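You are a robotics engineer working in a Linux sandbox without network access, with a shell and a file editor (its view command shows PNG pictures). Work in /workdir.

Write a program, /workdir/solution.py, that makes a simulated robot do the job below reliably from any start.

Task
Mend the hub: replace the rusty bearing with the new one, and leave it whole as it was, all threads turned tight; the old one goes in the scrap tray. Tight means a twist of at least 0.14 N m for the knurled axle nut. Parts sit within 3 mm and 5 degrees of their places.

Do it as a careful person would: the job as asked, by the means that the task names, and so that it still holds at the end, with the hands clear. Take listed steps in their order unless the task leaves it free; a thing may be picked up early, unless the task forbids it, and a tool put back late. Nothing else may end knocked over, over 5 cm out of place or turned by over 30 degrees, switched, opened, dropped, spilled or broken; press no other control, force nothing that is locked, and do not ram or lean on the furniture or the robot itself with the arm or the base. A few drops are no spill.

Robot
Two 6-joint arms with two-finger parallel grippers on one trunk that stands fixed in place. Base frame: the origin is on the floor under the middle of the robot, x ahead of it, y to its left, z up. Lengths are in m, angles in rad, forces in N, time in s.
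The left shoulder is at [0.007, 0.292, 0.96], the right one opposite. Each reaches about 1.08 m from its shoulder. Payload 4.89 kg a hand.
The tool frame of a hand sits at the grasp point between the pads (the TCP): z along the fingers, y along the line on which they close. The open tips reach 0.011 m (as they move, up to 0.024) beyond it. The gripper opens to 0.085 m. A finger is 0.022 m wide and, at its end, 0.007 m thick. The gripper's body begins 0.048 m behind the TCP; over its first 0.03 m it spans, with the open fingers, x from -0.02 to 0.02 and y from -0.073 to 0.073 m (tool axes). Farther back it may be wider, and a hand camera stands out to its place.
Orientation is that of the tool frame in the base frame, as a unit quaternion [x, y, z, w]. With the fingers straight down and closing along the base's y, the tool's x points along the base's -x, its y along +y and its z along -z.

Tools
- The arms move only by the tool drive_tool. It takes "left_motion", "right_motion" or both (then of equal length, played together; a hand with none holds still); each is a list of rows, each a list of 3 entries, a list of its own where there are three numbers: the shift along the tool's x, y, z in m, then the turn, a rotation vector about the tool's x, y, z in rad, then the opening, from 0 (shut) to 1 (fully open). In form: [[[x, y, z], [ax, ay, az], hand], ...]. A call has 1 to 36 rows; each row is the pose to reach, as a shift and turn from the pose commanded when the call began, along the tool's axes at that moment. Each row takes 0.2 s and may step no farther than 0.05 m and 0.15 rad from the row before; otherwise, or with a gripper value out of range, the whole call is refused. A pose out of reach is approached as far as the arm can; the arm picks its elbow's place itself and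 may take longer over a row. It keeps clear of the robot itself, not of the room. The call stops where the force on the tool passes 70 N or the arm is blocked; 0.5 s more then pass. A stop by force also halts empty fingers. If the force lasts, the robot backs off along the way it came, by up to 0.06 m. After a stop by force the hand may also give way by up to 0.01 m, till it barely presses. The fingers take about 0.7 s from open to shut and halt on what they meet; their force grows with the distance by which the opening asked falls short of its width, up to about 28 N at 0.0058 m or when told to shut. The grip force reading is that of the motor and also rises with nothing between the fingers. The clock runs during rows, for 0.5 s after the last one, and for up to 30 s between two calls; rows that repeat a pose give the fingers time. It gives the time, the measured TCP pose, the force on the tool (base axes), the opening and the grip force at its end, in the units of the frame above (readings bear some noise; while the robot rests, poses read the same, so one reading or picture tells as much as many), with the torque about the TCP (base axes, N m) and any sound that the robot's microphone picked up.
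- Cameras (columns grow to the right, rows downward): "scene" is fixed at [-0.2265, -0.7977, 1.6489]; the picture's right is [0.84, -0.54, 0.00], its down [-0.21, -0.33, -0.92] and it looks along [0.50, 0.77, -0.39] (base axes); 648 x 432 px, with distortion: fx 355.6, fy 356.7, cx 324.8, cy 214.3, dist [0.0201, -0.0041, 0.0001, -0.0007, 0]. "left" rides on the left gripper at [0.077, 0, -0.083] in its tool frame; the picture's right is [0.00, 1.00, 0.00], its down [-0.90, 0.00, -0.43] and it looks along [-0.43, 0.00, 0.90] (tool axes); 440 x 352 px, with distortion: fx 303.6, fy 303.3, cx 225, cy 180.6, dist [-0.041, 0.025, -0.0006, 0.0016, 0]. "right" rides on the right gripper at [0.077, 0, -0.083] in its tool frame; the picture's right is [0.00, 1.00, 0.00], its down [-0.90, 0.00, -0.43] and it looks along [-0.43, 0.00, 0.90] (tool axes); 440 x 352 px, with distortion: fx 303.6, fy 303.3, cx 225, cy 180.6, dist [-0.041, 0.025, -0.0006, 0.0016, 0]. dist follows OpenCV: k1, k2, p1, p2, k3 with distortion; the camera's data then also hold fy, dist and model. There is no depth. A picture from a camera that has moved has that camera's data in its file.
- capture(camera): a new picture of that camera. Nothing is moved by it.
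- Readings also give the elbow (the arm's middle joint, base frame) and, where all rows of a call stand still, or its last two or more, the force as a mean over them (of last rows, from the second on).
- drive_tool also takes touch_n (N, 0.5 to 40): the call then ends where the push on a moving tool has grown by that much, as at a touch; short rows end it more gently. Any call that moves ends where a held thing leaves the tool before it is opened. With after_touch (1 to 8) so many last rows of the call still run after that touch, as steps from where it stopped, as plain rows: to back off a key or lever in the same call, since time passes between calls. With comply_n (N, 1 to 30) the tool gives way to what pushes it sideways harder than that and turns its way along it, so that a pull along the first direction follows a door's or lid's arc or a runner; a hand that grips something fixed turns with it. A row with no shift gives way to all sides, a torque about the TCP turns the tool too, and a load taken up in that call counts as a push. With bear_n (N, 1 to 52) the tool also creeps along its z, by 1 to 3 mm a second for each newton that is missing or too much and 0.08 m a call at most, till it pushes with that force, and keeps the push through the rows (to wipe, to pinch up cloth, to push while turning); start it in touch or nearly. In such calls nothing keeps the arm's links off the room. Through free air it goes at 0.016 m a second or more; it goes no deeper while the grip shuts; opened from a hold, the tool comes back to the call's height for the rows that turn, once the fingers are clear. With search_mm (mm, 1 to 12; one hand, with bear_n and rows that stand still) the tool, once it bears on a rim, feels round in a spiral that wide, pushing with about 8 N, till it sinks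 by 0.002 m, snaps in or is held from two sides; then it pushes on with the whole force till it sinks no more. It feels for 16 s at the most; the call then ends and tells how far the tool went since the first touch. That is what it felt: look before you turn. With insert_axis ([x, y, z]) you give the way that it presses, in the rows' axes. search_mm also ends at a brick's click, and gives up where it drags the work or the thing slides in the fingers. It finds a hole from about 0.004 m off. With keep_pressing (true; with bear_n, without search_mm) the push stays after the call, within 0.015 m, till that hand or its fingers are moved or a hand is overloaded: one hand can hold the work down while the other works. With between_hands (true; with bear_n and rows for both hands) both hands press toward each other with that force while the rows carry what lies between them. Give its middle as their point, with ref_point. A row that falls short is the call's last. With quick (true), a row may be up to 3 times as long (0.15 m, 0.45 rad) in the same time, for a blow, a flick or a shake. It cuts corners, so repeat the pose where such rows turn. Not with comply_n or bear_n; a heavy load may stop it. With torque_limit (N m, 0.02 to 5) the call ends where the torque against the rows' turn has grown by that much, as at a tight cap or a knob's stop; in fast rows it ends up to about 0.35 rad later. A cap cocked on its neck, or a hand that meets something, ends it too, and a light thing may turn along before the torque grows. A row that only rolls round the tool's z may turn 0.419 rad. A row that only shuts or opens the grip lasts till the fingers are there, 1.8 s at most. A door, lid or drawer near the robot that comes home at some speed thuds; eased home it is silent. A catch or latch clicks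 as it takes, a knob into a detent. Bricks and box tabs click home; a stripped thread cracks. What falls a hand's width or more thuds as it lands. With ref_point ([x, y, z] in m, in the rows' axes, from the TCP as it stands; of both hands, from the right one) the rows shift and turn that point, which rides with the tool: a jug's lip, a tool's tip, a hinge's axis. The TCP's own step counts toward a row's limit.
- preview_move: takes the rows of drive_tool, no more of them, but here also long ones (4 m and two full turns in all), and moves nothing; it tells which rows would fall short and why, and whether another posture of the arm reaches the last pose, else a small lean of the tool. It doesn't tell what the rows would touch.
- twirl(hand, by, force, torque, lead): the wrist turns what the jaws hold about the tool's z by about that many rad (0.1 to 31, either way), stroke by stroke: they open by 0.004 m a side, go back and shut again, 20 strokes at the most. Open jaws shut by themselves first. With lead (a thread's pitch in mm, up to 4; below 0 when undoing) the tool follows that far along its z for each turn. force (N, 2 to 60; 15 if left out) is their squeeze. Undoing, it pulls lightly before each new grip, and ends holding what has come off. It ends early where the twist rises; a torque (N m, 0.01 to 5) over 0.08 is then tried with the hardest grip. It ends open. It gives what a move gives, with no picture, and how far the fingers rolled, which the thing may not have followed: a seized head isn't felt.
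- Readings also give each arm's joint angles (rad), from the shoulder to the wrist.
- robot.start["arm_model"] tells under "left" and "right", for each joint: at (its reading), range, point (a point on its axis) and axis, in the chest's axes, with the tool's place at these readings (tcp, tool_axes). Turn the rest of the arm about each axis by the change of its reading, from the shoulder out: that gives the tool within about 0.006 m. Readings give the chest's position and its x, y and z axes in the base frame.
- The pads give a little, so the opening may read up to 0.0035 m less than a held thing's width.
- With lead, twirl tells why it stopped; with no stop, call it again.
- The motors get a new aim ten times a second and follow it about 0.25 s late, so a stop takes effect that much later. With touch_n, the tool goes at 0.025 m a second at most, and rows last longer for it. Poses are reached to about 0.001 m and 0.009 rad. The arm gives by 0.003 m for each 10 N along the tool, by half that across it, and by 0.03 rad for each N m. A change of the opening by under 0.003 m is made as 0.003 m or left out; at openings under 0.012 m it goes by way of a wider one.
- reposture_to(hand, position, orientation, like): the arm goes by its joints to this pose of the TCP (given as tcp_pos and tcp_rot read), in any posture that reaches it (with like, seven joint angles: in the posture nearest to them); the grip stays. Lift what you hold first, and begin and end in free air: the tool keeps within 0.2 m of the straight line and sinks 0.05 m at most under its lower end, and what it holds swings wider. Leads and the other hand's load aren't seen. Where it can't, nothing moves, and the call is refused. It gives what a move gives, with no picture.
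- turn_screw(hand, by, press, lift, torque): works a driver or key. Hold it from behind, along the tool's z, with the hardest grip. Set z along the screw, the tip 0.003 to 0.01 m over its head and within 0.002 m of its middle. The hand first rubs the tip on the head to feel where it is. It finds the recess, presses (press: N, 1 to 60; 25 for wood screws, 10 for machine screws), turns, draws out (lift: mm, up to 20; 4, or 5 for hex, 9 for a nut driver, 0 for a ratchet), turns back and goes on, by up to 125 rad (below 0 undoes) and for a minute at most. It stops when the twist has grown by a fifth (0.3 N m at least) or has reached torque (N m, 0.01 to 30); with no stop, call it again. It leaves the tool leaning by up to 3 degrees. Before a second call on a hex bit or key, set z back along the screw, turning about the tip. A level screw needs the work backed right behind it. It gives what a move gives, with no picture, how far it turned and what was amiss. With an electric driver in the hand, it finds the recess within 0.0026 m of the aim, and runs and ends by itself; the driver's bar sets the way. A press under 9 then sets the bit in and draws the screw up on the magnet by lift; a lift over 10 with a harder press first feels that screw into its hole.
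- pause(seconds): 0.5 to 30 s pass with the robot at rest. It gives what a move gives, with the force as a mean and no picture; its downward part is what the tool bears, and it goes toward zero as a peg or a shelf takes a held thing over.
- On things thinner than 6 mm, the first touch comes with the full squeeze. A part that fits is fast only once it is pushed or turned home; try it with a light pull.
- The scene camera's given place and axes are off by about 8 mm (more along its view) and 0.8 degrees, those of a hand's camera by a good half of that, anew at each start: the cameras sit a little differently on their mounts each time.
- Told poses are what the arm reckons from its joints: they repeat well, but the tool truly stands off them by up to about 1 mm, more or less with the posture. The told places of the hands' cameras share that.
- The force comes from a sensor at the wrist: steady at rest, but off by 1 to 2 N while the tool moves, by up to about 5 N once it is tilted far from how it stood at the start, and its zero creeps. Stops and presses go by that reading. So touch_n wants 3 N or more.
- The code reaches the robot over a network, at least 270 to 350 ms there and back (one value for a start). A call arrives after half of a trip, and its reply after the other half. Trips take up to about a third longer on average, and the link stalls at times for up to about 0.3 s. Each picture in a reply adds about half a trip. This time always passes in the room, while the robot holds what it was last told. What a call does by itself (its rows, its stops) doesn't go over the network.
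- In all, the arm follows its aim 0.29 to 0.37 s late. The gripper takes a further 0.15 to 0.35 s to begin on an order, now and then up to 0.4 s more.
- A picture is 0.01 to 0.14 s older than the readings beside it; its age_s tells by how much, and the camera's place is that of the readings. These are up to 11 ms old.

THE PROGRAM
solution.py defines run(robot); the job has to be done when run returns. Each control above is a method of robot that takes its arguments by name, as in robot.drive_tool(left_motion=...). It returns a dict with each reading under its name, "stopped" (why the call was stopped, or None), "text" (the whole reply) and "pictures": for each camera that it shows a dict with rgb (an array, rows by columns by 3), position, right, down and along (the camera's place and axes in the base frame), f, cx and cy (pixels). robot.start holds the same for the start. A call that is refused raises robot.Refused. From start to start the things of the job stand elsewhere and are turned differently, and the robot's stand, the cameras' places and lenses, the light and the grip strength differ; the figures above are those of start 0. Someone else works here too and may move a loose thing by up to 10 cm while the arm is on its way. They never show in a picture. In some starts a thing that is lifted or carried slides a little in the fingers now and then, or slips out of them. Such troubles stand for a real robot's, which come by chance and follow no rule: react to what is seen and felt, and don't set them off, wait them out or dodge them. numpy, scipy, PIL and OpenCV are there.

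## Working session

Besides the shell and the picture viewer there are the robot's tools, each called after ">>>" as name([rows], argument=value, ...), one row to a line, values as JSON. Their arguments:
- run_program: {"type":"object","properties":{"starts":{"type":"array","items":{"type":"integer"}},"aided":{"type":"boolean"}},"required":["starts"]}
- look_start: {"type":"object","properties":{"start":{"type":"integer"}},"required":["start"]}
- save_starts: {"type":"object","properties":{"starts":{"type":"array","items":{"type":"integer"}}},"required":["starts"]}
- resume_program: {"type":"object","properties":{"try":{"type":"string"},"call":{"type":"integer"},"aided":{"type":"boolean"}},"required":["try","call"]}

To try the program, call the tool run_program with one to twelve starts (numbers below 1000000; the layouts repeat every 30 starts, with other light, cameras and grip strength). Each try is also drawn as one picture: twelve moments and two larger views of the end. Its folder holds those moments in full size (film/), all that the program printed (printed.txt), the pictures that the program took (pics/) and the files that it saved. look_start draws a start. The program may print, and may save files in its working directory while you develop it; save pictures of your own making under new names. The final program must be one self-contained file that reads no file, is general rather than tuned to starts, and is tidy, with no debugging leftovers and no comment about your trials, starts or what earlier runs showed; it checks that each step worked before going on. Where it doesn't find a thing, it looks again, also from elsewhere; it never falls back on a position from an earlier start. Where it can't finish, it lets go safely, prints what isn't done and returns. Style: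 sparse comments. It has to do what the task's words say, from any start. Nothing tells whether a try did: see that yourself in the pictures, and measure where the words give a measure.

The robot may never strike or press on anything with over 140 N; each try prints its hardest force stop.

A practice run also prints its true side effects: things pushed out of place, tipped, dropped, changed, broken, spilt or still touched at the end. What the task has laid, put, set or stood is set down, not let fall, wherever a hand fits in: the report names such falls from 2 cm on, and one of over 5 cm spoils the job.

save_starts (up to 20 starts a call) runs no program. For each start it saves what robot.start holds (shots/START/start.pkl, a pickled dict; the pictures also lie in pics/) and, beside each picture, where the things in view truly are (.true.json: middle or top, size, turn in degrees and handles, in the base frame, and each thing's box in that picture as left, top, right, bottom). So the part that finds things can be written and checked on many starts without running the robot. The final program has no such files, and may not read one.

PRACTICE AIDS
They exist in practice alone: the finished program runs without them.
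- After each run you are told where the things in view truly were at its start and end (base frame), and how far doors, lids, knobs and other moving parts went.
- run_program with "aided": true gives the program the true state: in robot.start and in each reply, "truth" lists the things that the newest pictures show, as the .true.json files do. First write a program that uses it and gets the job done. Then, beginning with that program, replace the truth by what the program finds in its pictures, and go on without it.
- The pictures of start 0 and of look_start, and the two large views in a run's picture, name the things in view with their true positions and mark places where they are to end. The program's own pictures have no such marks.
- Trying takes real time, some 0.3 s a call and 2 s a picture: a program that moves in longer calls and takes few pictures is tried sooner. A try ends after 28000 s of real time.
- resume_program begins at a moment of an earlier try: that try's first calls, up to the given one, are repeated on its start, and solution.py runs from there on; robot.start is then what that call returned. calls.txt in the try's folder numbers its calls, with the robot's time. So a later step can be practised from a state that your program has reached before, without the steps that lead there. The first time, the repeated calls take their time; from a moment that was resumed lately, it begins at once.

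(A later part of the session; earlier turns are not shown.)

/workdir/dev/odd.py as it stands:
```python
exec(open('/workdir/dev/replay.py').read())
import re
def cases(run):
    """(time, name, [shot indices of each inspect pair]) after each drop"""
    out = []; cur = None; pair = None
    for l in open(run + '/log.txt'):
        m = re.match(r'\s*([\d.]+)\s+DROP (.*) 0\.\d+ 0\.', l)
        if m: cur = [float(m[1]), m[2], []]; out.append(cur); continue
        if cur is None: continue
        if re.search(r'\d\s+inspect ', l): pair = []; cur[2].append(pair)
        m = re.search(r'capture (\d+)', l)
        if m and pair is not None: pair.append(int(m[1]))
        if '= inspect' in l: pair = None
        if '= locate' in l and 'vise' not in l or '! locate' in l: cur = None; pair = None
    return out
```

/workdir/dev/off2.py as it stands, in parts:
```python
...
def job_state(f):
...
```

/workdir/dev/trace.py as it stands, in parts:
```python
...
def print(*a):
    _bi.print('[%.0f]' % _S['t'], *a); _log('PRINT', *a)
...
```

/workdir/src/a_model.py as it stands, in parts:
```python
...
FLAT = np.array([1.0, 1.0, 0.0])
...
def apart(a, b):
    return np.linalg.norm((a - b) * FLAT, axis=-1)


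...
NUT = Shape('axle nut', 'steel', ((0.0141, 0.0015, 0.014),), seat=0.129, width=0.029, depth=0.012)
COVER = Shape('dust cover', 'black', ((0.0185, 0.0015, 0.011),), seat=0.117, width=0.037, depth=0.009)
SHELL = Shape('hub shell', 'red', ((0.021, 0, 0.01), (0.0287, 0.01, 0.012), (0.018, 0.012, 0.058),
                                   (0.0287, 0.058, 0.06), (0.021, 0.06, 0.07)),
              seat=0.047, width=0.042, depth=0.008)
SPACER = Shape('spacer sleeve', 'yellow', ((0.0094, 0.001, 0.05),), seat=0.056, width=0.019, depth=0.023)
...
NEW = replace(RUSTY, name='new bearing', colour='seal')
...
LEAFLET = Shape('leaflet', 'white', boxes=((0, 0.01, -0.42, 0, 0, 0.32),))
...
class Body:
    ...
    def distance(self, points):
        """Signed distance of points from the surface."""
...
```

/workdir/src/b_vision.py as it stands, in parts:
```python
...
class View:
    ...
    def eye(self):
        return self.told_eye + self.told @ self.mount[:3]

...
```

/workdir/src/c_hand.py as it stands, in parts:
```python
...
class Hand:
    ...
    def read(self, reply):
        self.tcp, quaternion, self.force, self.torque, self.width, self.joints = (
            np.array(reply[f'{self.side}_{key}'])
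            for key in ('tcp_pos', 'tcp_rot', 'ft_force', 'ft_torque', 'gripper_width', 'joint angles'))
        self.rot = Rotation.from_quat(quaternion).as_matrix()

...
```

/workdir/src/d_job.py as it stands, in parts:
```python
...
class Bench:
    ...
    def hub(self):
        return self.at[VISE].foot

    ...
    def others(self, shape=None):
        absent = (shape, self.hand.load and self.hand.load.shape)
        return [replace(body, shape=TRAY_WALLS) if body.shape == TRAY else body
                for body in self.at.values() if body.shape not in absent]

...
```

View /tmp/s028.png

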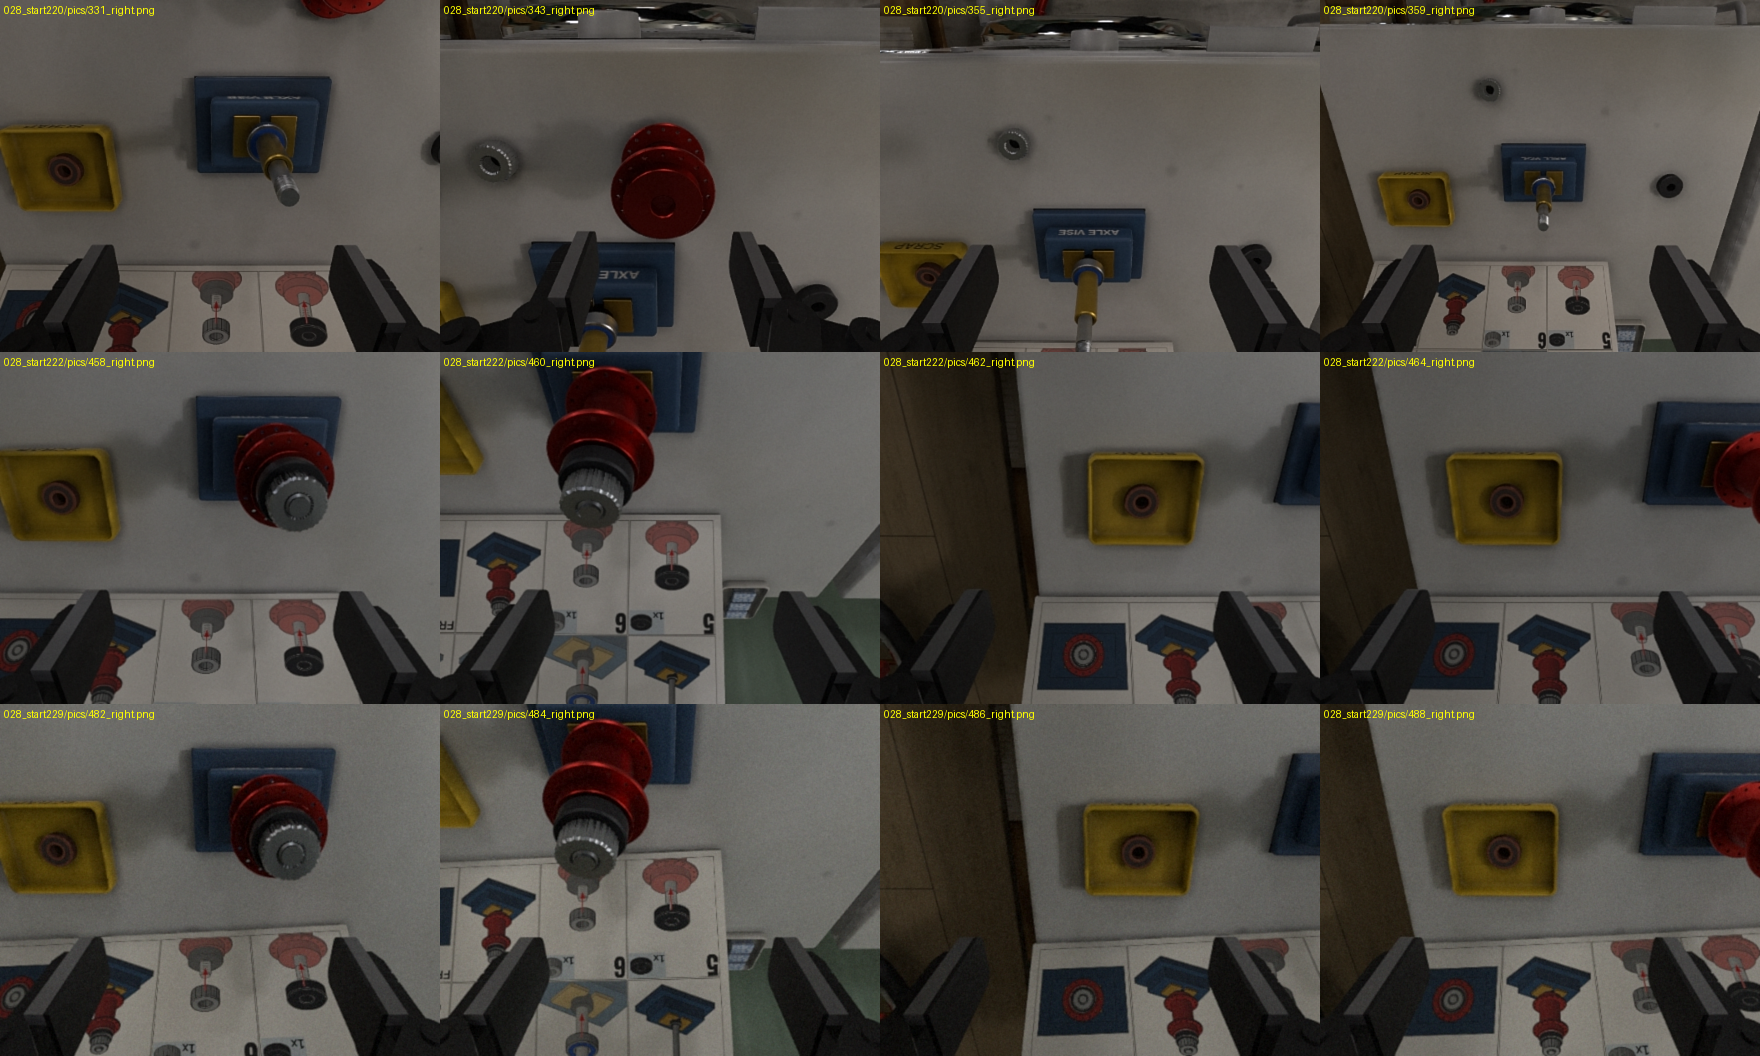

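```bash
cd /workdir && cat runs/*/drops.txt | grep -E " (high|edge) " | awk '{ $1=""; print }' | sed -E 's/\| restood.*//; s/\| true.*//' | sort | cut -c1-110 | head -170; echo; grep -h "FAIL" runs/*/drops.txt | cut -c1-200
```

```text
 axle nut edge d 0.051 found [-0.089 -0.014 0.006] tilt 1 G0 
 axle nut edge d 0.056 found [-0.088 0.024 0.007] tilt 0 G1 
 axle nut edge d 0.058 found [0. 0. 0.134] tilt 0 G0 
 axle nut edge d 0.065 found [-0.087 0.043 0.007] tilt 0 G1 
 axle nut high d 0.038 found [0. 0. 0.145] tilt 0 G0 
 axle nut high d 0.068 found [-0.081 -0.042 0.007] tilt 0 G1 
 axle nut high d 0.074 found [0. 0. 0.151] tilt 0 G0 
 axle nut high d 0.084 found [0. 0. 0.145] tilt 0 G0 
 axle nut high d 0.106 found [-0.09 0.12 0.007] tilt 0 G1 
 dust cover edge d 0.047 found [-0.065 -0.008 0.005] tilt 0 G1 
 dust cover edge d 0.057 found [-0.085 0.009 0.005] tilt 0 G1 
 dust cover edge d 0.064 found [-0.082 -0.037 0.005] tilt 0 G1 
 dust cover edge d 0.065 found [-0.001 -0.089 0.018] tilt 90 G0 
 dust cover edge d 0.068 found [ 0.026 -0.118 0.005] tilt 0 G1 
 dust cover edge d 0.069 found [-0.009 0.086 0.005] tilt 0 G1 
 dust cover edge d 0.070 found [ 0.018 -0.122 0.005] tilt 0 G1 
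 dust cover edge d 0.071 found [-0.024 -0.091 0.005] tilt 0 G1 
 dust cover high d 0.050 found [-0.143 -0.032 0.005] tilt 0 G1 
 dust cover high d 0.066 found [-0.017 0.077 0.012] tilt 18 G0 
 dust cover high d 0.075 found [-0.074 -0.038 0.005] tilt 0 G1 
 dust cover high d 0.080 found [-0.078 -0.044 0.005] tilt 0 G1 
 dust cover high d 0.100 found [-0.126 0.12 0.005] tilt 0 G1 
 dust cover high d 0.108 found [-0.104 -0.066 0.005] tilt 0 G1 
 hub shell high d 0.052 found [0.014 0.308 0.016] tilt 61 G0 
 hub shell high d 0.101 found [ 0.035 -0.091 0.029] tilt 90 G0 
 hub shell high d 0.102 found [-0.07 -0.04 0.029] tilt 90 G0 
 new bearing edge d 0.065 found [-0.074 0.048 0.005] tilt 0 G1 
 new bearing edge d 0.066 found [ 0.021 -0.068 0.014] tilt 33 G0 
 new bearing edge d 0.067 found [-0.092 -0.045 0.005] tilt 0 G1 
 new bearing edge d 0.070 found [-0.085 0.077 0.005] tilt 0 G1 
 new bearing high d 0.035 FAIL the new bearing was not found 
 new bearing high d 0.037 found [-0.084 -0.002 0.016] tilt 90 G0 
 new bearing high d 0.083 found [-0.033 0.183 0.016] tilt 90 G0 
 rusty bearing edge d 0.056 found [ 0.056 -0.019 0.012] tilt 31 G0 
 rusty bearing edge d 0.058 found [0.069 0.01 0.005] tilt 0 G1 
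 rusty bearing edge d 0.061 found [ 0.097 -0.037 0.005] tilt 0 G1 
 rusty bearing edge d 0.072 found [-0.033 0.106 0.005] tilt 0 G1 
 rusty bearing edge d 0.073 found [ 0.022 -0.112 0.005] tilt 0 G1 
 rusty bearing high d 0.034 found [ 0.011 -0.137 0.005] tilt 0 G1 
 spacer sleeve edge d 0.055 found [-0.056 0.032 0.009] tilt 90 G0 
 spacer sleeve edge d 0.061 found [-0.098 -0.01 0.009] tilt 90 G0 
 spacer sleeve edge d 0.068 found [-0.005 0.121 0.009] tilt 90 G0 
 spacer sleeve edge d 0.076 found [-0.032 -0.069 0.025] tilt 0 G1 
 spacer sleeve edge d 0.080 found [0.078 0.128 0.009] tilt 90 G0 
 spacer sleeve high d 0.072 found [-0.019 -0.1 0.009] tilt 90 G0 

  524 dust cover     v 0.20 d 0.024  FAIL the dust cover was not found | last true t 709 [-0.3767  0.2346 -0.8448] tilt 180
 1137 hub shell      v 0.20 d 0.052  FAIL the hub shell was not found | last true t 1190 [-0.2807  0.2526 -0.8218] tilt 90
 1304 spacer sleeve  v 0.20 d 0.054  FAIL the spacer sleeve was not found | last true t 1470 [-0.5787 -0.3904 -0.8418] tilt 90
  470 dust cover     v 0.03 d 0.025 found moved 0.225 z -0.004 tilt 1.22 G0 | true [-0.48   -0.1268 -0.8013] tilt 113 FAIL there is no way to grip the dust cover | last true t 470 [-0.4797 -0.1266 -0.
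 1061 axle nut       v 0.03 d 0.027  FAIL the axle nut was not found | last true t 470 [-0.0927  0.1704  0.0067] tilt 0
 1185 hub shell      v 0.20 d 0.101  FAIL the hub shell was not found | last true t 1237 [-0.6182 -0.1558 -0.8211] tilt 90
 1272 new bearing    v 0.03 d 0.041  FAIL the new bearing was not found | last true t 1355 [-0.5082 -0.1058 -0.8451] tilt 0
  523 axle nut       v 0.20 d 0.036  FAIL the axle nut was not found | last true t 649 [-0.718  -0.3604 -0.843 ] tilt 180
 1050 hub shell      v 0.20 d 0.077  FAIL the hub shell was not found | last true t 1109 [-1.279  -0.1584 -0.821 ] tilt 90
 1418 new bearing    v 0.20 d 0.026  FAIL the new bearing was not found | last true t 1278 [0.     0.0006 0.162 ] tilt 180
 1803 hub shell      v 0.20 d 0.045  FAIL the hub shell was not found | last true t 1862 [-1.0425 -0.8706 -0.8214] tilt 90
 2292 spacer sleeve  v 0.20 d 0.049 found moved 0.077 z 0.016 tilt 1.25 G0 | true [0.061  0.0344 0.0156] tilt 72 FAIL there is no way to grip the spacer sleeve | last true t 2323 [0.061  0.0344 0.0156
 2389 spacer sleeve  edge d 0.055 found [-0.056  0.032  0.009] tilt 90 G0 | true(t+0) [-0.057  0.032  0.008] tilt 90 FAIL there is no way to grip the spacer sleeve | true(t+0) [-0.056  0.032  0.008] t
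  524 axle nut       high d 0.038 found [0.    0.    0.145] tilt 0 G0 | true(t+0) [ 0.149 -1.063 -0.843] tilt 180 FAIL there is no way to grip the axle nut | true(t+0) [ 0.149 -1.063 -0.843] tilt 180
 2317 new bearing    high d 0.035  FAIL the new bearing was not found | true(t+0) [-1.85  -0.64  -0.834] tilt 90
  519 axle nut       edge d 0.058 found [0.    0.    0.134] tilt 0 G0 | true(t+0) [-0.087  0.04   0.015] tilt 90 FAIL the axle nut could not be brought to its place | true(t+0) [-0.087  0.04   0.015] 
  803 axle nut       high d 0.074 found [0.    0.    0.151] tilt 0 G0 | true(t+0) [-0.009  0.319 -0.835] tilt 90 FAIL the axle nut could not be brought to its place | true(t+0) [-0.009  0.319 -0.835] 
JOB FAIL the hub shell was not found
JOB FAIL there is no place to put the hub shell
JOB FAIL the arm fell short
JOB FAIL there is no place to put the hub shell
JOB FAIL the hand could not be freed
JOB FAIL the spacer sleeve could not be brought to its place
JOB FAIL the spacer sleeve could not be brought to its place
JOB FAIL the spacer sleeve slipped
```

```bash
cd /workdir && sed -n 1,70p dev/trace.py | cut -c1-200; grep -l "slipped" runs/*/printed.txt | wc -l; grep -h "slipped" runs/*/printed.txt | sort | uniq -c | sort -rn | head; f=$(grep -l "hub shell slipped" runs/02*/log.txt | head -1); echo $f; grep -n -B6 -A8 "hub shell slipped" $f | cut -c1-200 | head -40
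```

```text
# ================================================================ DEV TRACE
import pickle as _pk, time as _tm, traceback as _tb, builtins as _bi
np.set_printoptions(precision=4, suppress=True, linewidth=200)
_LOG = open('log.txt', 'w')
_S = dict(t=0.0, depth=0, shots=[], truth={}, job=None, hooks=[])
def _log(*a): _bi.print('%6.1f' % _S['t'], '  ' * _S['depth'], *a, file=_LOG, flush=True)
def print(*a):
    _bi.print('[%.0f]' % _S['t'], *a); _log('PRINT', *a)
_TN = {'axle nut': 'knurled axle nut'}
def _fmt(a):
    if isinstance(a, Body):
        s = '<%s %s tilt %.2f%s' % (a.shape.name, a.foot, a.tilt, ' G' if a.grounded else '')
        t = _S['truth'].get(_TN.get(a.shape.name, a.shape.name))
        if t is not None and a.shape.seat: s += ' err_mm %s' % np.round((a.middle - t) * 1000, 1)
        return s + '>'
    if isinstance(a, Shape): return a.name
    if isinstance(a, View): return 'view'
    if isinstance(a, Hand): return a.side
    if isinstance(a, np.ndarray) and a.shape == (3, 3): return 'R(z=%s y=%s)' % (np.round(a[:, 2], 2), np.round(a[:, 1], 2))
    if isinstance(a, (tuple, list)): return '(' + ', '.join(map(_fmt, a[:6])) + ')'
    if callable(a): return 'fn'
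    if isinstance(a, float): return '%.4f' % a
    return str(a)
def _wrap(cls, name, quiet=False):
    f = getattr(cls, name)
    def g(self, *a, **k):
        if not quiet: _log(name, *map(_fmt, a), *('%s=%s' % (n, _fmt(v)) for n, v in k.items()))
        _S['depth'] += 1; c = _tm.process_time()
        try: r = f(self, *a, **k)
        except Exception as e:
            _S['depth'] -= 1; _log('!', name, type(e).__name__, e); raise
        _S['depth'] -= 1
        if r is not None or quiet: _log('=', name, _fmt(r), 'cpu %.1f' % (_tm.process_time() - c))
        return r
    setattr(cls, name, g)
class _Proxy:
    def __init__(s, r): s.r, s.start, s.Refused, s.n = r, r.start, r.Refused, 0
    def __getattr__(s, name):
        f = getattr(s.r, name)
        def g(**k):
            r = f(**k); s.n += 1
            if name == 'drive_tool': _S['drive'] = s.n
            _S['t'] = r.get('t', _S['t']) or _S['t']
            for t in r.get('truth') or []: _S['truth'][t['name']] = np.array(t['centre']) if 'centre' in t else None; _S.setdefault('full', {})[t['name']] = (_S['t'], t)
            side = k.get('hand') or k.get('camera') or ('left' if 'left_motion' in k else 'right')
            if name == 'capture':
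                j = _S['job']; h = getattr(j, side)
                _S['shots'].append(dict(tag='%.0f' % _S['t'], pic={**r['pictures'][side], 'rgb': cv2.imencode('.png', r['pictures'][side]['rgb'])[1]}, p=h.tcp, w=h.width, truth=r.get('truth'), side=si
                                        mount=h.mount.copy(), at=[(b.shape.name, b.foot.copy(), b.rot.copy(), b.grounded) for b in j.at.values()],
                                        load=h.load and (h.load.shape.name, h.load.foot.copy(), h.load.rot.copy())))
                _log('#%d capture' % s.n, len(_S['shots']) - 1)
            elif name == 'preview_move': _log('#%d preview' % s.n, [l for l in r['text'].split('\n') if 'reach' in l or 'short' in l][:2])
            else:
                o = {a: b for a, b in k.items() if 'motion' not in a and a not in ('hand', 'insert_axis')}
                x = [l[:200] for l in r['text'].split('\n') if l and not l.startswith(('left_', 'right_', 'chest', 't:', 'right joints', 'left joints', 'truth'))]
                if o or r['stopped'] or 'sound' in r['text'] or _S.get('all'):
                    _log('#%d' % s.n, name, o, 'p', r[side + '_tcp_pos'], 'F', r[side + '_ft_force'], 'Tz', r[side + '_ft_torque'][2], 'w', r[side + '_gripper_width'],
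                         ' | '.join(x).replace('the force on the tool changed by as much as was asked; the commanded pose now lies on the row', 'TOUCH')[:420])
            return r
        return g
for _n in '''find_hub calibrate map_top inspect locate survey feel_top grip_for pose_for use reach_round take lift_off let_go sits_true set_down put_aside
 park unscrew comes_off draw_clear scrap unmoved bring_to_axle slide_down mount screw_on bears_twist recover until'''.split():
    if hasattr(Job, _n): _wrap(Job, _n)
_j = Job.judge
def _jj(self, views, body):
    r = _j(self, views, body)
    if r > 0.2: _log('= judge %.2f' % r, _fmt(body))
    return r
12
      3 Setback: the hub shell slipped.
      1 [921] Setback: the axle nut slipped.
      1 [745] Setback: the hub shell slipped.
      1 [714] Setback: the new bearing slipped.
      1 [702] Setback: the new bearing slipped.
      1 [627] Setback: the rusty bearing slipped.
      1 [574] Setback: the new bearing slipped.
      1 [537] Setback: the rusty bearing slipped.
      1 [451] Setback: the dust cover slipped.
      1 [404] Setback: the axle nut slipped.
runs/023_start60/log.txt
606-1006.2      = grip_for ([0.7395 0.0303 0.9341], R(z=[-0.  0. -1.] y=[-0.  1. -0.]), 0.0560) cpu 0.1
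607-1006.2      set_down [0.7395 0.0303 0.8504]
608-1006.2        pose_for [0.7395 0.0303 0.8504]
609-1006.2          #344 preview ['every row is in reach']
610-1006.2        = pose_for ([0.7469 0.0174 0.9374], R(z=[-0.36  0.62 -0.7 ] y=[0.87 0.5  0.  ])) cpu 0.2
611-1013.0        #345 drive_tool {} p [0.6172, 0.1022, 1.0465] F [1.3, 1.3, 1.3] Tz -0.24 w 0.0 heard: thud | stopped in row 23 (right hand): the held thing left the tool; the commanded pose is now t
612:1013.0      ! set_down Mishap the hub shell slipped
613:1013.0    ! put_aside Mishap the hub shell slipped
614:1013.0  ! park Mishap the hub shell slipped
615:1013.0  PRINT Setback: the hub shell slipped.
616-1013.0  recover
617-1016.2  SAY turning
618-1016.2  until hub shell fn fn
619-1016.2    use right
620-1016.2    locate hub shell
621-1016.2      inspect hub shell [0.6248 0.0502 0.8854]
622-1021.8        #350 capture 84
623-1023.8        #352 capture 85
```

```bash
cd /workdir && cat dev/off2.py | cut -c1-180 | head -50; ls runs/022_*/state_* 2>/dev/null | head -5; ls runs/024_*/ | head -30 | tr '\n' ' '; grep -h "set_down \[" runs/022_start*/log.txt | head -12
```

```text
exec(open('/workdir/dev/odd.py').read())
def job_state(f):
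    st=pickle.load(open(f,'rb'))
    class R: start={**R0.start,**st['model']}
    j=Job(R()); j.at={SH[n]: Body(SH[n], f.copy(), r.copy(), g) for n, f, r, g in st['at']}
    j.grid,j.room,j.bounds=st['grid'],st['room'],st['bounds']
    for h in (j.right,j.left):
        h.clear_z=st['hands'][h.side]['clear_z']; h.reaches=lambda *a: True
    return j
runs/022_start30/state_203.pkl
runs/022_start30/state_235.pkl
runs/022_start30/state_408.pkl
runs/022_start30/state_488.pkl
runs/022_start30/state_70.pkl
runs/024_start101/: calls.txt drops.txt film film.png log.txt pics printed.txt shots00.pkl shots01.pkl solution.py state_116.pkl state_57.pkl  runs/024_start112/: calls.txt drops.txt film film.png log.txt pics printed.txt shots00.pkl shots01.pkl shots02.pkl solution.py state_113.pkl state_470.pkl state_503.pkl state_62.pkl  450.5        set_down [ 0.6206 -0.1795  0.8499]
 503.5        set_down [ 0.6206 -0.0395  0.8499]
 562.0        set_down [0.7406 0.0305 0.8499]
 613.9        set_down [ 0.6306 -0.2595  0.8499]
 681.1      set_down [ 0.7818 -0.3003  0.8539] <scrap tray [ 0.7818 -0.3003  0.8499] tilt 0.00 G>
 771.4            set_down [0.6706 0.1105 0.8499]
 437.5        set_down [ 0.5701 -0.23    0.8503]
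 489.8        set_down [0.7101 0.04   0.8503]
 542.1        set_down [ 0.5701 -0.31    0.8503]
 598.7        set_down [ 0.5601 -0.11    0.8503]
 659.3      set_down [ 0.7313 -0.3512  0.8543] <scrap tray [ 0.7313 -0.3512  0.8503] tilt 0.00 G>
 438.8        set_down [ 0.5701 -0.2304  0.85  ]
```

```bash
cd /workdir && cat > /tmp/spots.py <<'E'
exec(open('/workdir/dev/off2.py').read())
import glob
f=sorted(glob.glob('runs/022_start30/state_70.pkl'))[0]
j=job_state(f)
print(j.hub, j.bounds-j.hub[:2], [(s.name,np.round(b.foot-j.hub,3)) for s,b in j.at.items()])
import matplotlib
E
python3 /tmp/spots.py 2>&1 | tail -3
cat > /tmp/spots.py <<'E'
exec(open('/workdir/dev/off2.py').read())
f='runs/022_start30/state_70.pkl'
offs=[(.205,.24),(-.01,.138),(-.057,-.108),(-.12,-.006),(-.1,.133),(0,.107),(.094,.041),(.129,.171),(.102,.105),(-.119,-.029),(-.013,.104),(.074,.222),(.076,.121),(-.128,.069),(.022,.175),(-.008,.167),(.046,.16),(-.024,.211),(-.007,.207),(-.085,.04)]
def free_spots(self, w, back):
    points, room = self.grid[::5, ::5] * FLAT + Z * self.top, self.room[::5, ::5]
    things = [body for body in self.others() if body.shape != LEAFLET]
    room = np.min([room, *(body.distance(points) for body in things)], axis=0)
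    spacing = np.min([apart((points - body.middle) * (0.45, 1, 0), 0) for body in things], axis=0)
    worth = np.minimum(room, 0.065) + np.minimum(spacing, 0.085) - 0.15 * apart(points, self.hub)
    worth += w*np.minimum(points[...,0]-self.bounds[0,0],0.2)
    worth[(room < 0.035) | (points[..., 0] > self.hub[0] + back)] = -1
    return points[np.unravel_index(worth.argmax(), worth.shape)]
for o in offs:
    line='%-16s'%(o,)
    for ws,back in (((0,0,0,0),.03),((-.2,-.2,.6,.6),.03)):
        j=job_state(f)
        j.at[NEW]=Body(NEW,j.hub+(*o,0),np.eye(3),True)
        for s,w in zip((NUT,COVER,SHELL,SPACER),ws):
            j.at.pop(s,None)
            p=free_spots(j,w,back); j.at[s]=Body(s,p,np.eye(3),True)
            line+=' (%4.0f,%4.0f)'%tuple((p-j.hub)[:2]*1000)
        line+='  |'
    print(line)
E
python3 /tmp/spots.py
```

```text
    print(j.hub, j.bounds-j.hub[:2], [(s.name,np.round(b.foot-j.hub,3)) for s,b in j.at.items()])
                 ~~~~~~~~^~~~~~~~~~
ValueError: operands could not be broadcast together with shapes (2,3) (2,) Traceback (most recent call last):
  File "/tmp/spots.py", line 20, in <module>
    p=free_spots(j,w,back); j.at[s]=Body(s,p,np.eye(3),True)
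  File "/tmp/spots.py", line 10, in free_spots
    worth += w*np.minimum(points[...,0]-self.bounds[0,0],0.2)
                                        ~~~~~~~~~~~^^^^^
TypeError: tuple indices must be integers or slices, not tuple
```

```bash
cd /workdir && sed -i 's/self.bounds\[0,0\]/self.bounds[0][0]/' /tmp/spots.py && python3 /tmp/spots.py
```

```text
(0.205, 0.24)    (-120, -70) (-120,  70) (   0, 140) (-110,-150)  | (-120, -70) (-120,  70) (   0, 140) (   0, 230)  |
(-0.01, 0.138)   (-120, -70) (-120,  70) (-110,-150) ( -60, 220)  | (-120, -70) (-120,  70) (  20, 220) ( -80,-140)  |
(-0.057, -0.108) (-120,  70) (   0, 140) ( -70, 220) (-120, -40)  | (-120,  70) (-120, 160) (  20, 220) (  20, 130)  |
(-0.12, -0.006)  (   0, 140) (-100,-110) (-120,  80) ( -70, 220)  | (-120,  80) (-120,-100) (  20, 140) (   0, 230)  |
(-0.1, 0.133)    (-120, -70) (  20, 200) (-120,  50) (-110,-150)  | (-120, -70) (-120,  50) (  20, 200) (  20, 120)  |
(0, 0.107)       (-120, -70) ( -40, 190) (-120,  50) (-110,-150)  | (-120, -70) (-120,  50) (   0, 200) ( -80,-140)  |
(0.094, 0.041)   (-120, -70) (-120,  70) (   0, 140) (-110,-150)  | (-120, -70) (-120,  70) (   0, 140) (  20, 230)  |
(0.129, 0.171)   (-120, -70) (-120,  70) ( -60, 150) (-110,-150)  | (-120, -70) (-120,  70) ( -10, 130) ( -10, 230)  |
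(0.102, 0.105)   (-120, -70) (-120,  70) ( -60, 150) (-110,-150)  | (-120, -70) (-120,  70) (   0, 180) (  20, 250)  |
(-0.119, -0.029) (-120,  70) (   0, 140) ( -90,-120) ( -70, 220)  | (-120,  70) (-120,-120) (   0, 140) (  20, 230)  |
(-0.013, 0.104)  (-120, -70) (   0, 190) (-120,  50) (-110,-150)  | (-120, -70) (-120,  50) (   0, 190) ( -80,-140)  |
(0.074, 0.222)   (-120, -70) (-120,  70) (   0, 140) (-110,-150)  | (-120, -70) (-120,  70) (   0, 140) ( -80,-140)  |
(0.076, 0.121)   (-120, -70) (-120,  70) ( -80, 170) (-110,-150)  | (-120, -70) (-120,  70) (   0, 200) ( -60, 130)  |
(-0.128, 0.069)  (-120, -70) (   0, 140) (-110,-150) ( -70, 220)  | (-120, -70) (-120, 160) (  20, 220) (  20, 130)  |
(0.022, 0.175)   (-120, -70) (-120,  70) (-110,-150) (-120, 210)  | (-120, -70) (-120,  70) (   0, 110) ( -10, 240)  |
(-0.008, 0.167)  (-120, -70) (-120,  70) (-110,-150) ( -80, 230)  | (-120, -70) (-120,  70) (  20, 240) (  20, 110)  |
(0.046, 0.16)    (-120, -70) (-120,  70) (-110,-150) (-120, 200)  | (-120, -70) (-120,  70) ( -10, 230) ( -10, 110)  |
(-0.024, 0.211)  (-120, -70) (-120,  70) (  20, 130) (-110,-150)  | (-120, -70) (-120,  70) (  20, 130) ( -80,-140)  |
(-0.007, 0.207)  (-120, -70) (-120,  70) (  20, 130) (-110,-150)  | (-120, -70) (-120,  70) (  20, 130) ( -80,-140)  |
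(-0.085, 0.04)   (-120, -70) (   0, 140) (-110,-150) ( -70, 220)  | (-120, -70) (-120, 130) (  20, 190) (  20, 110)  |
```

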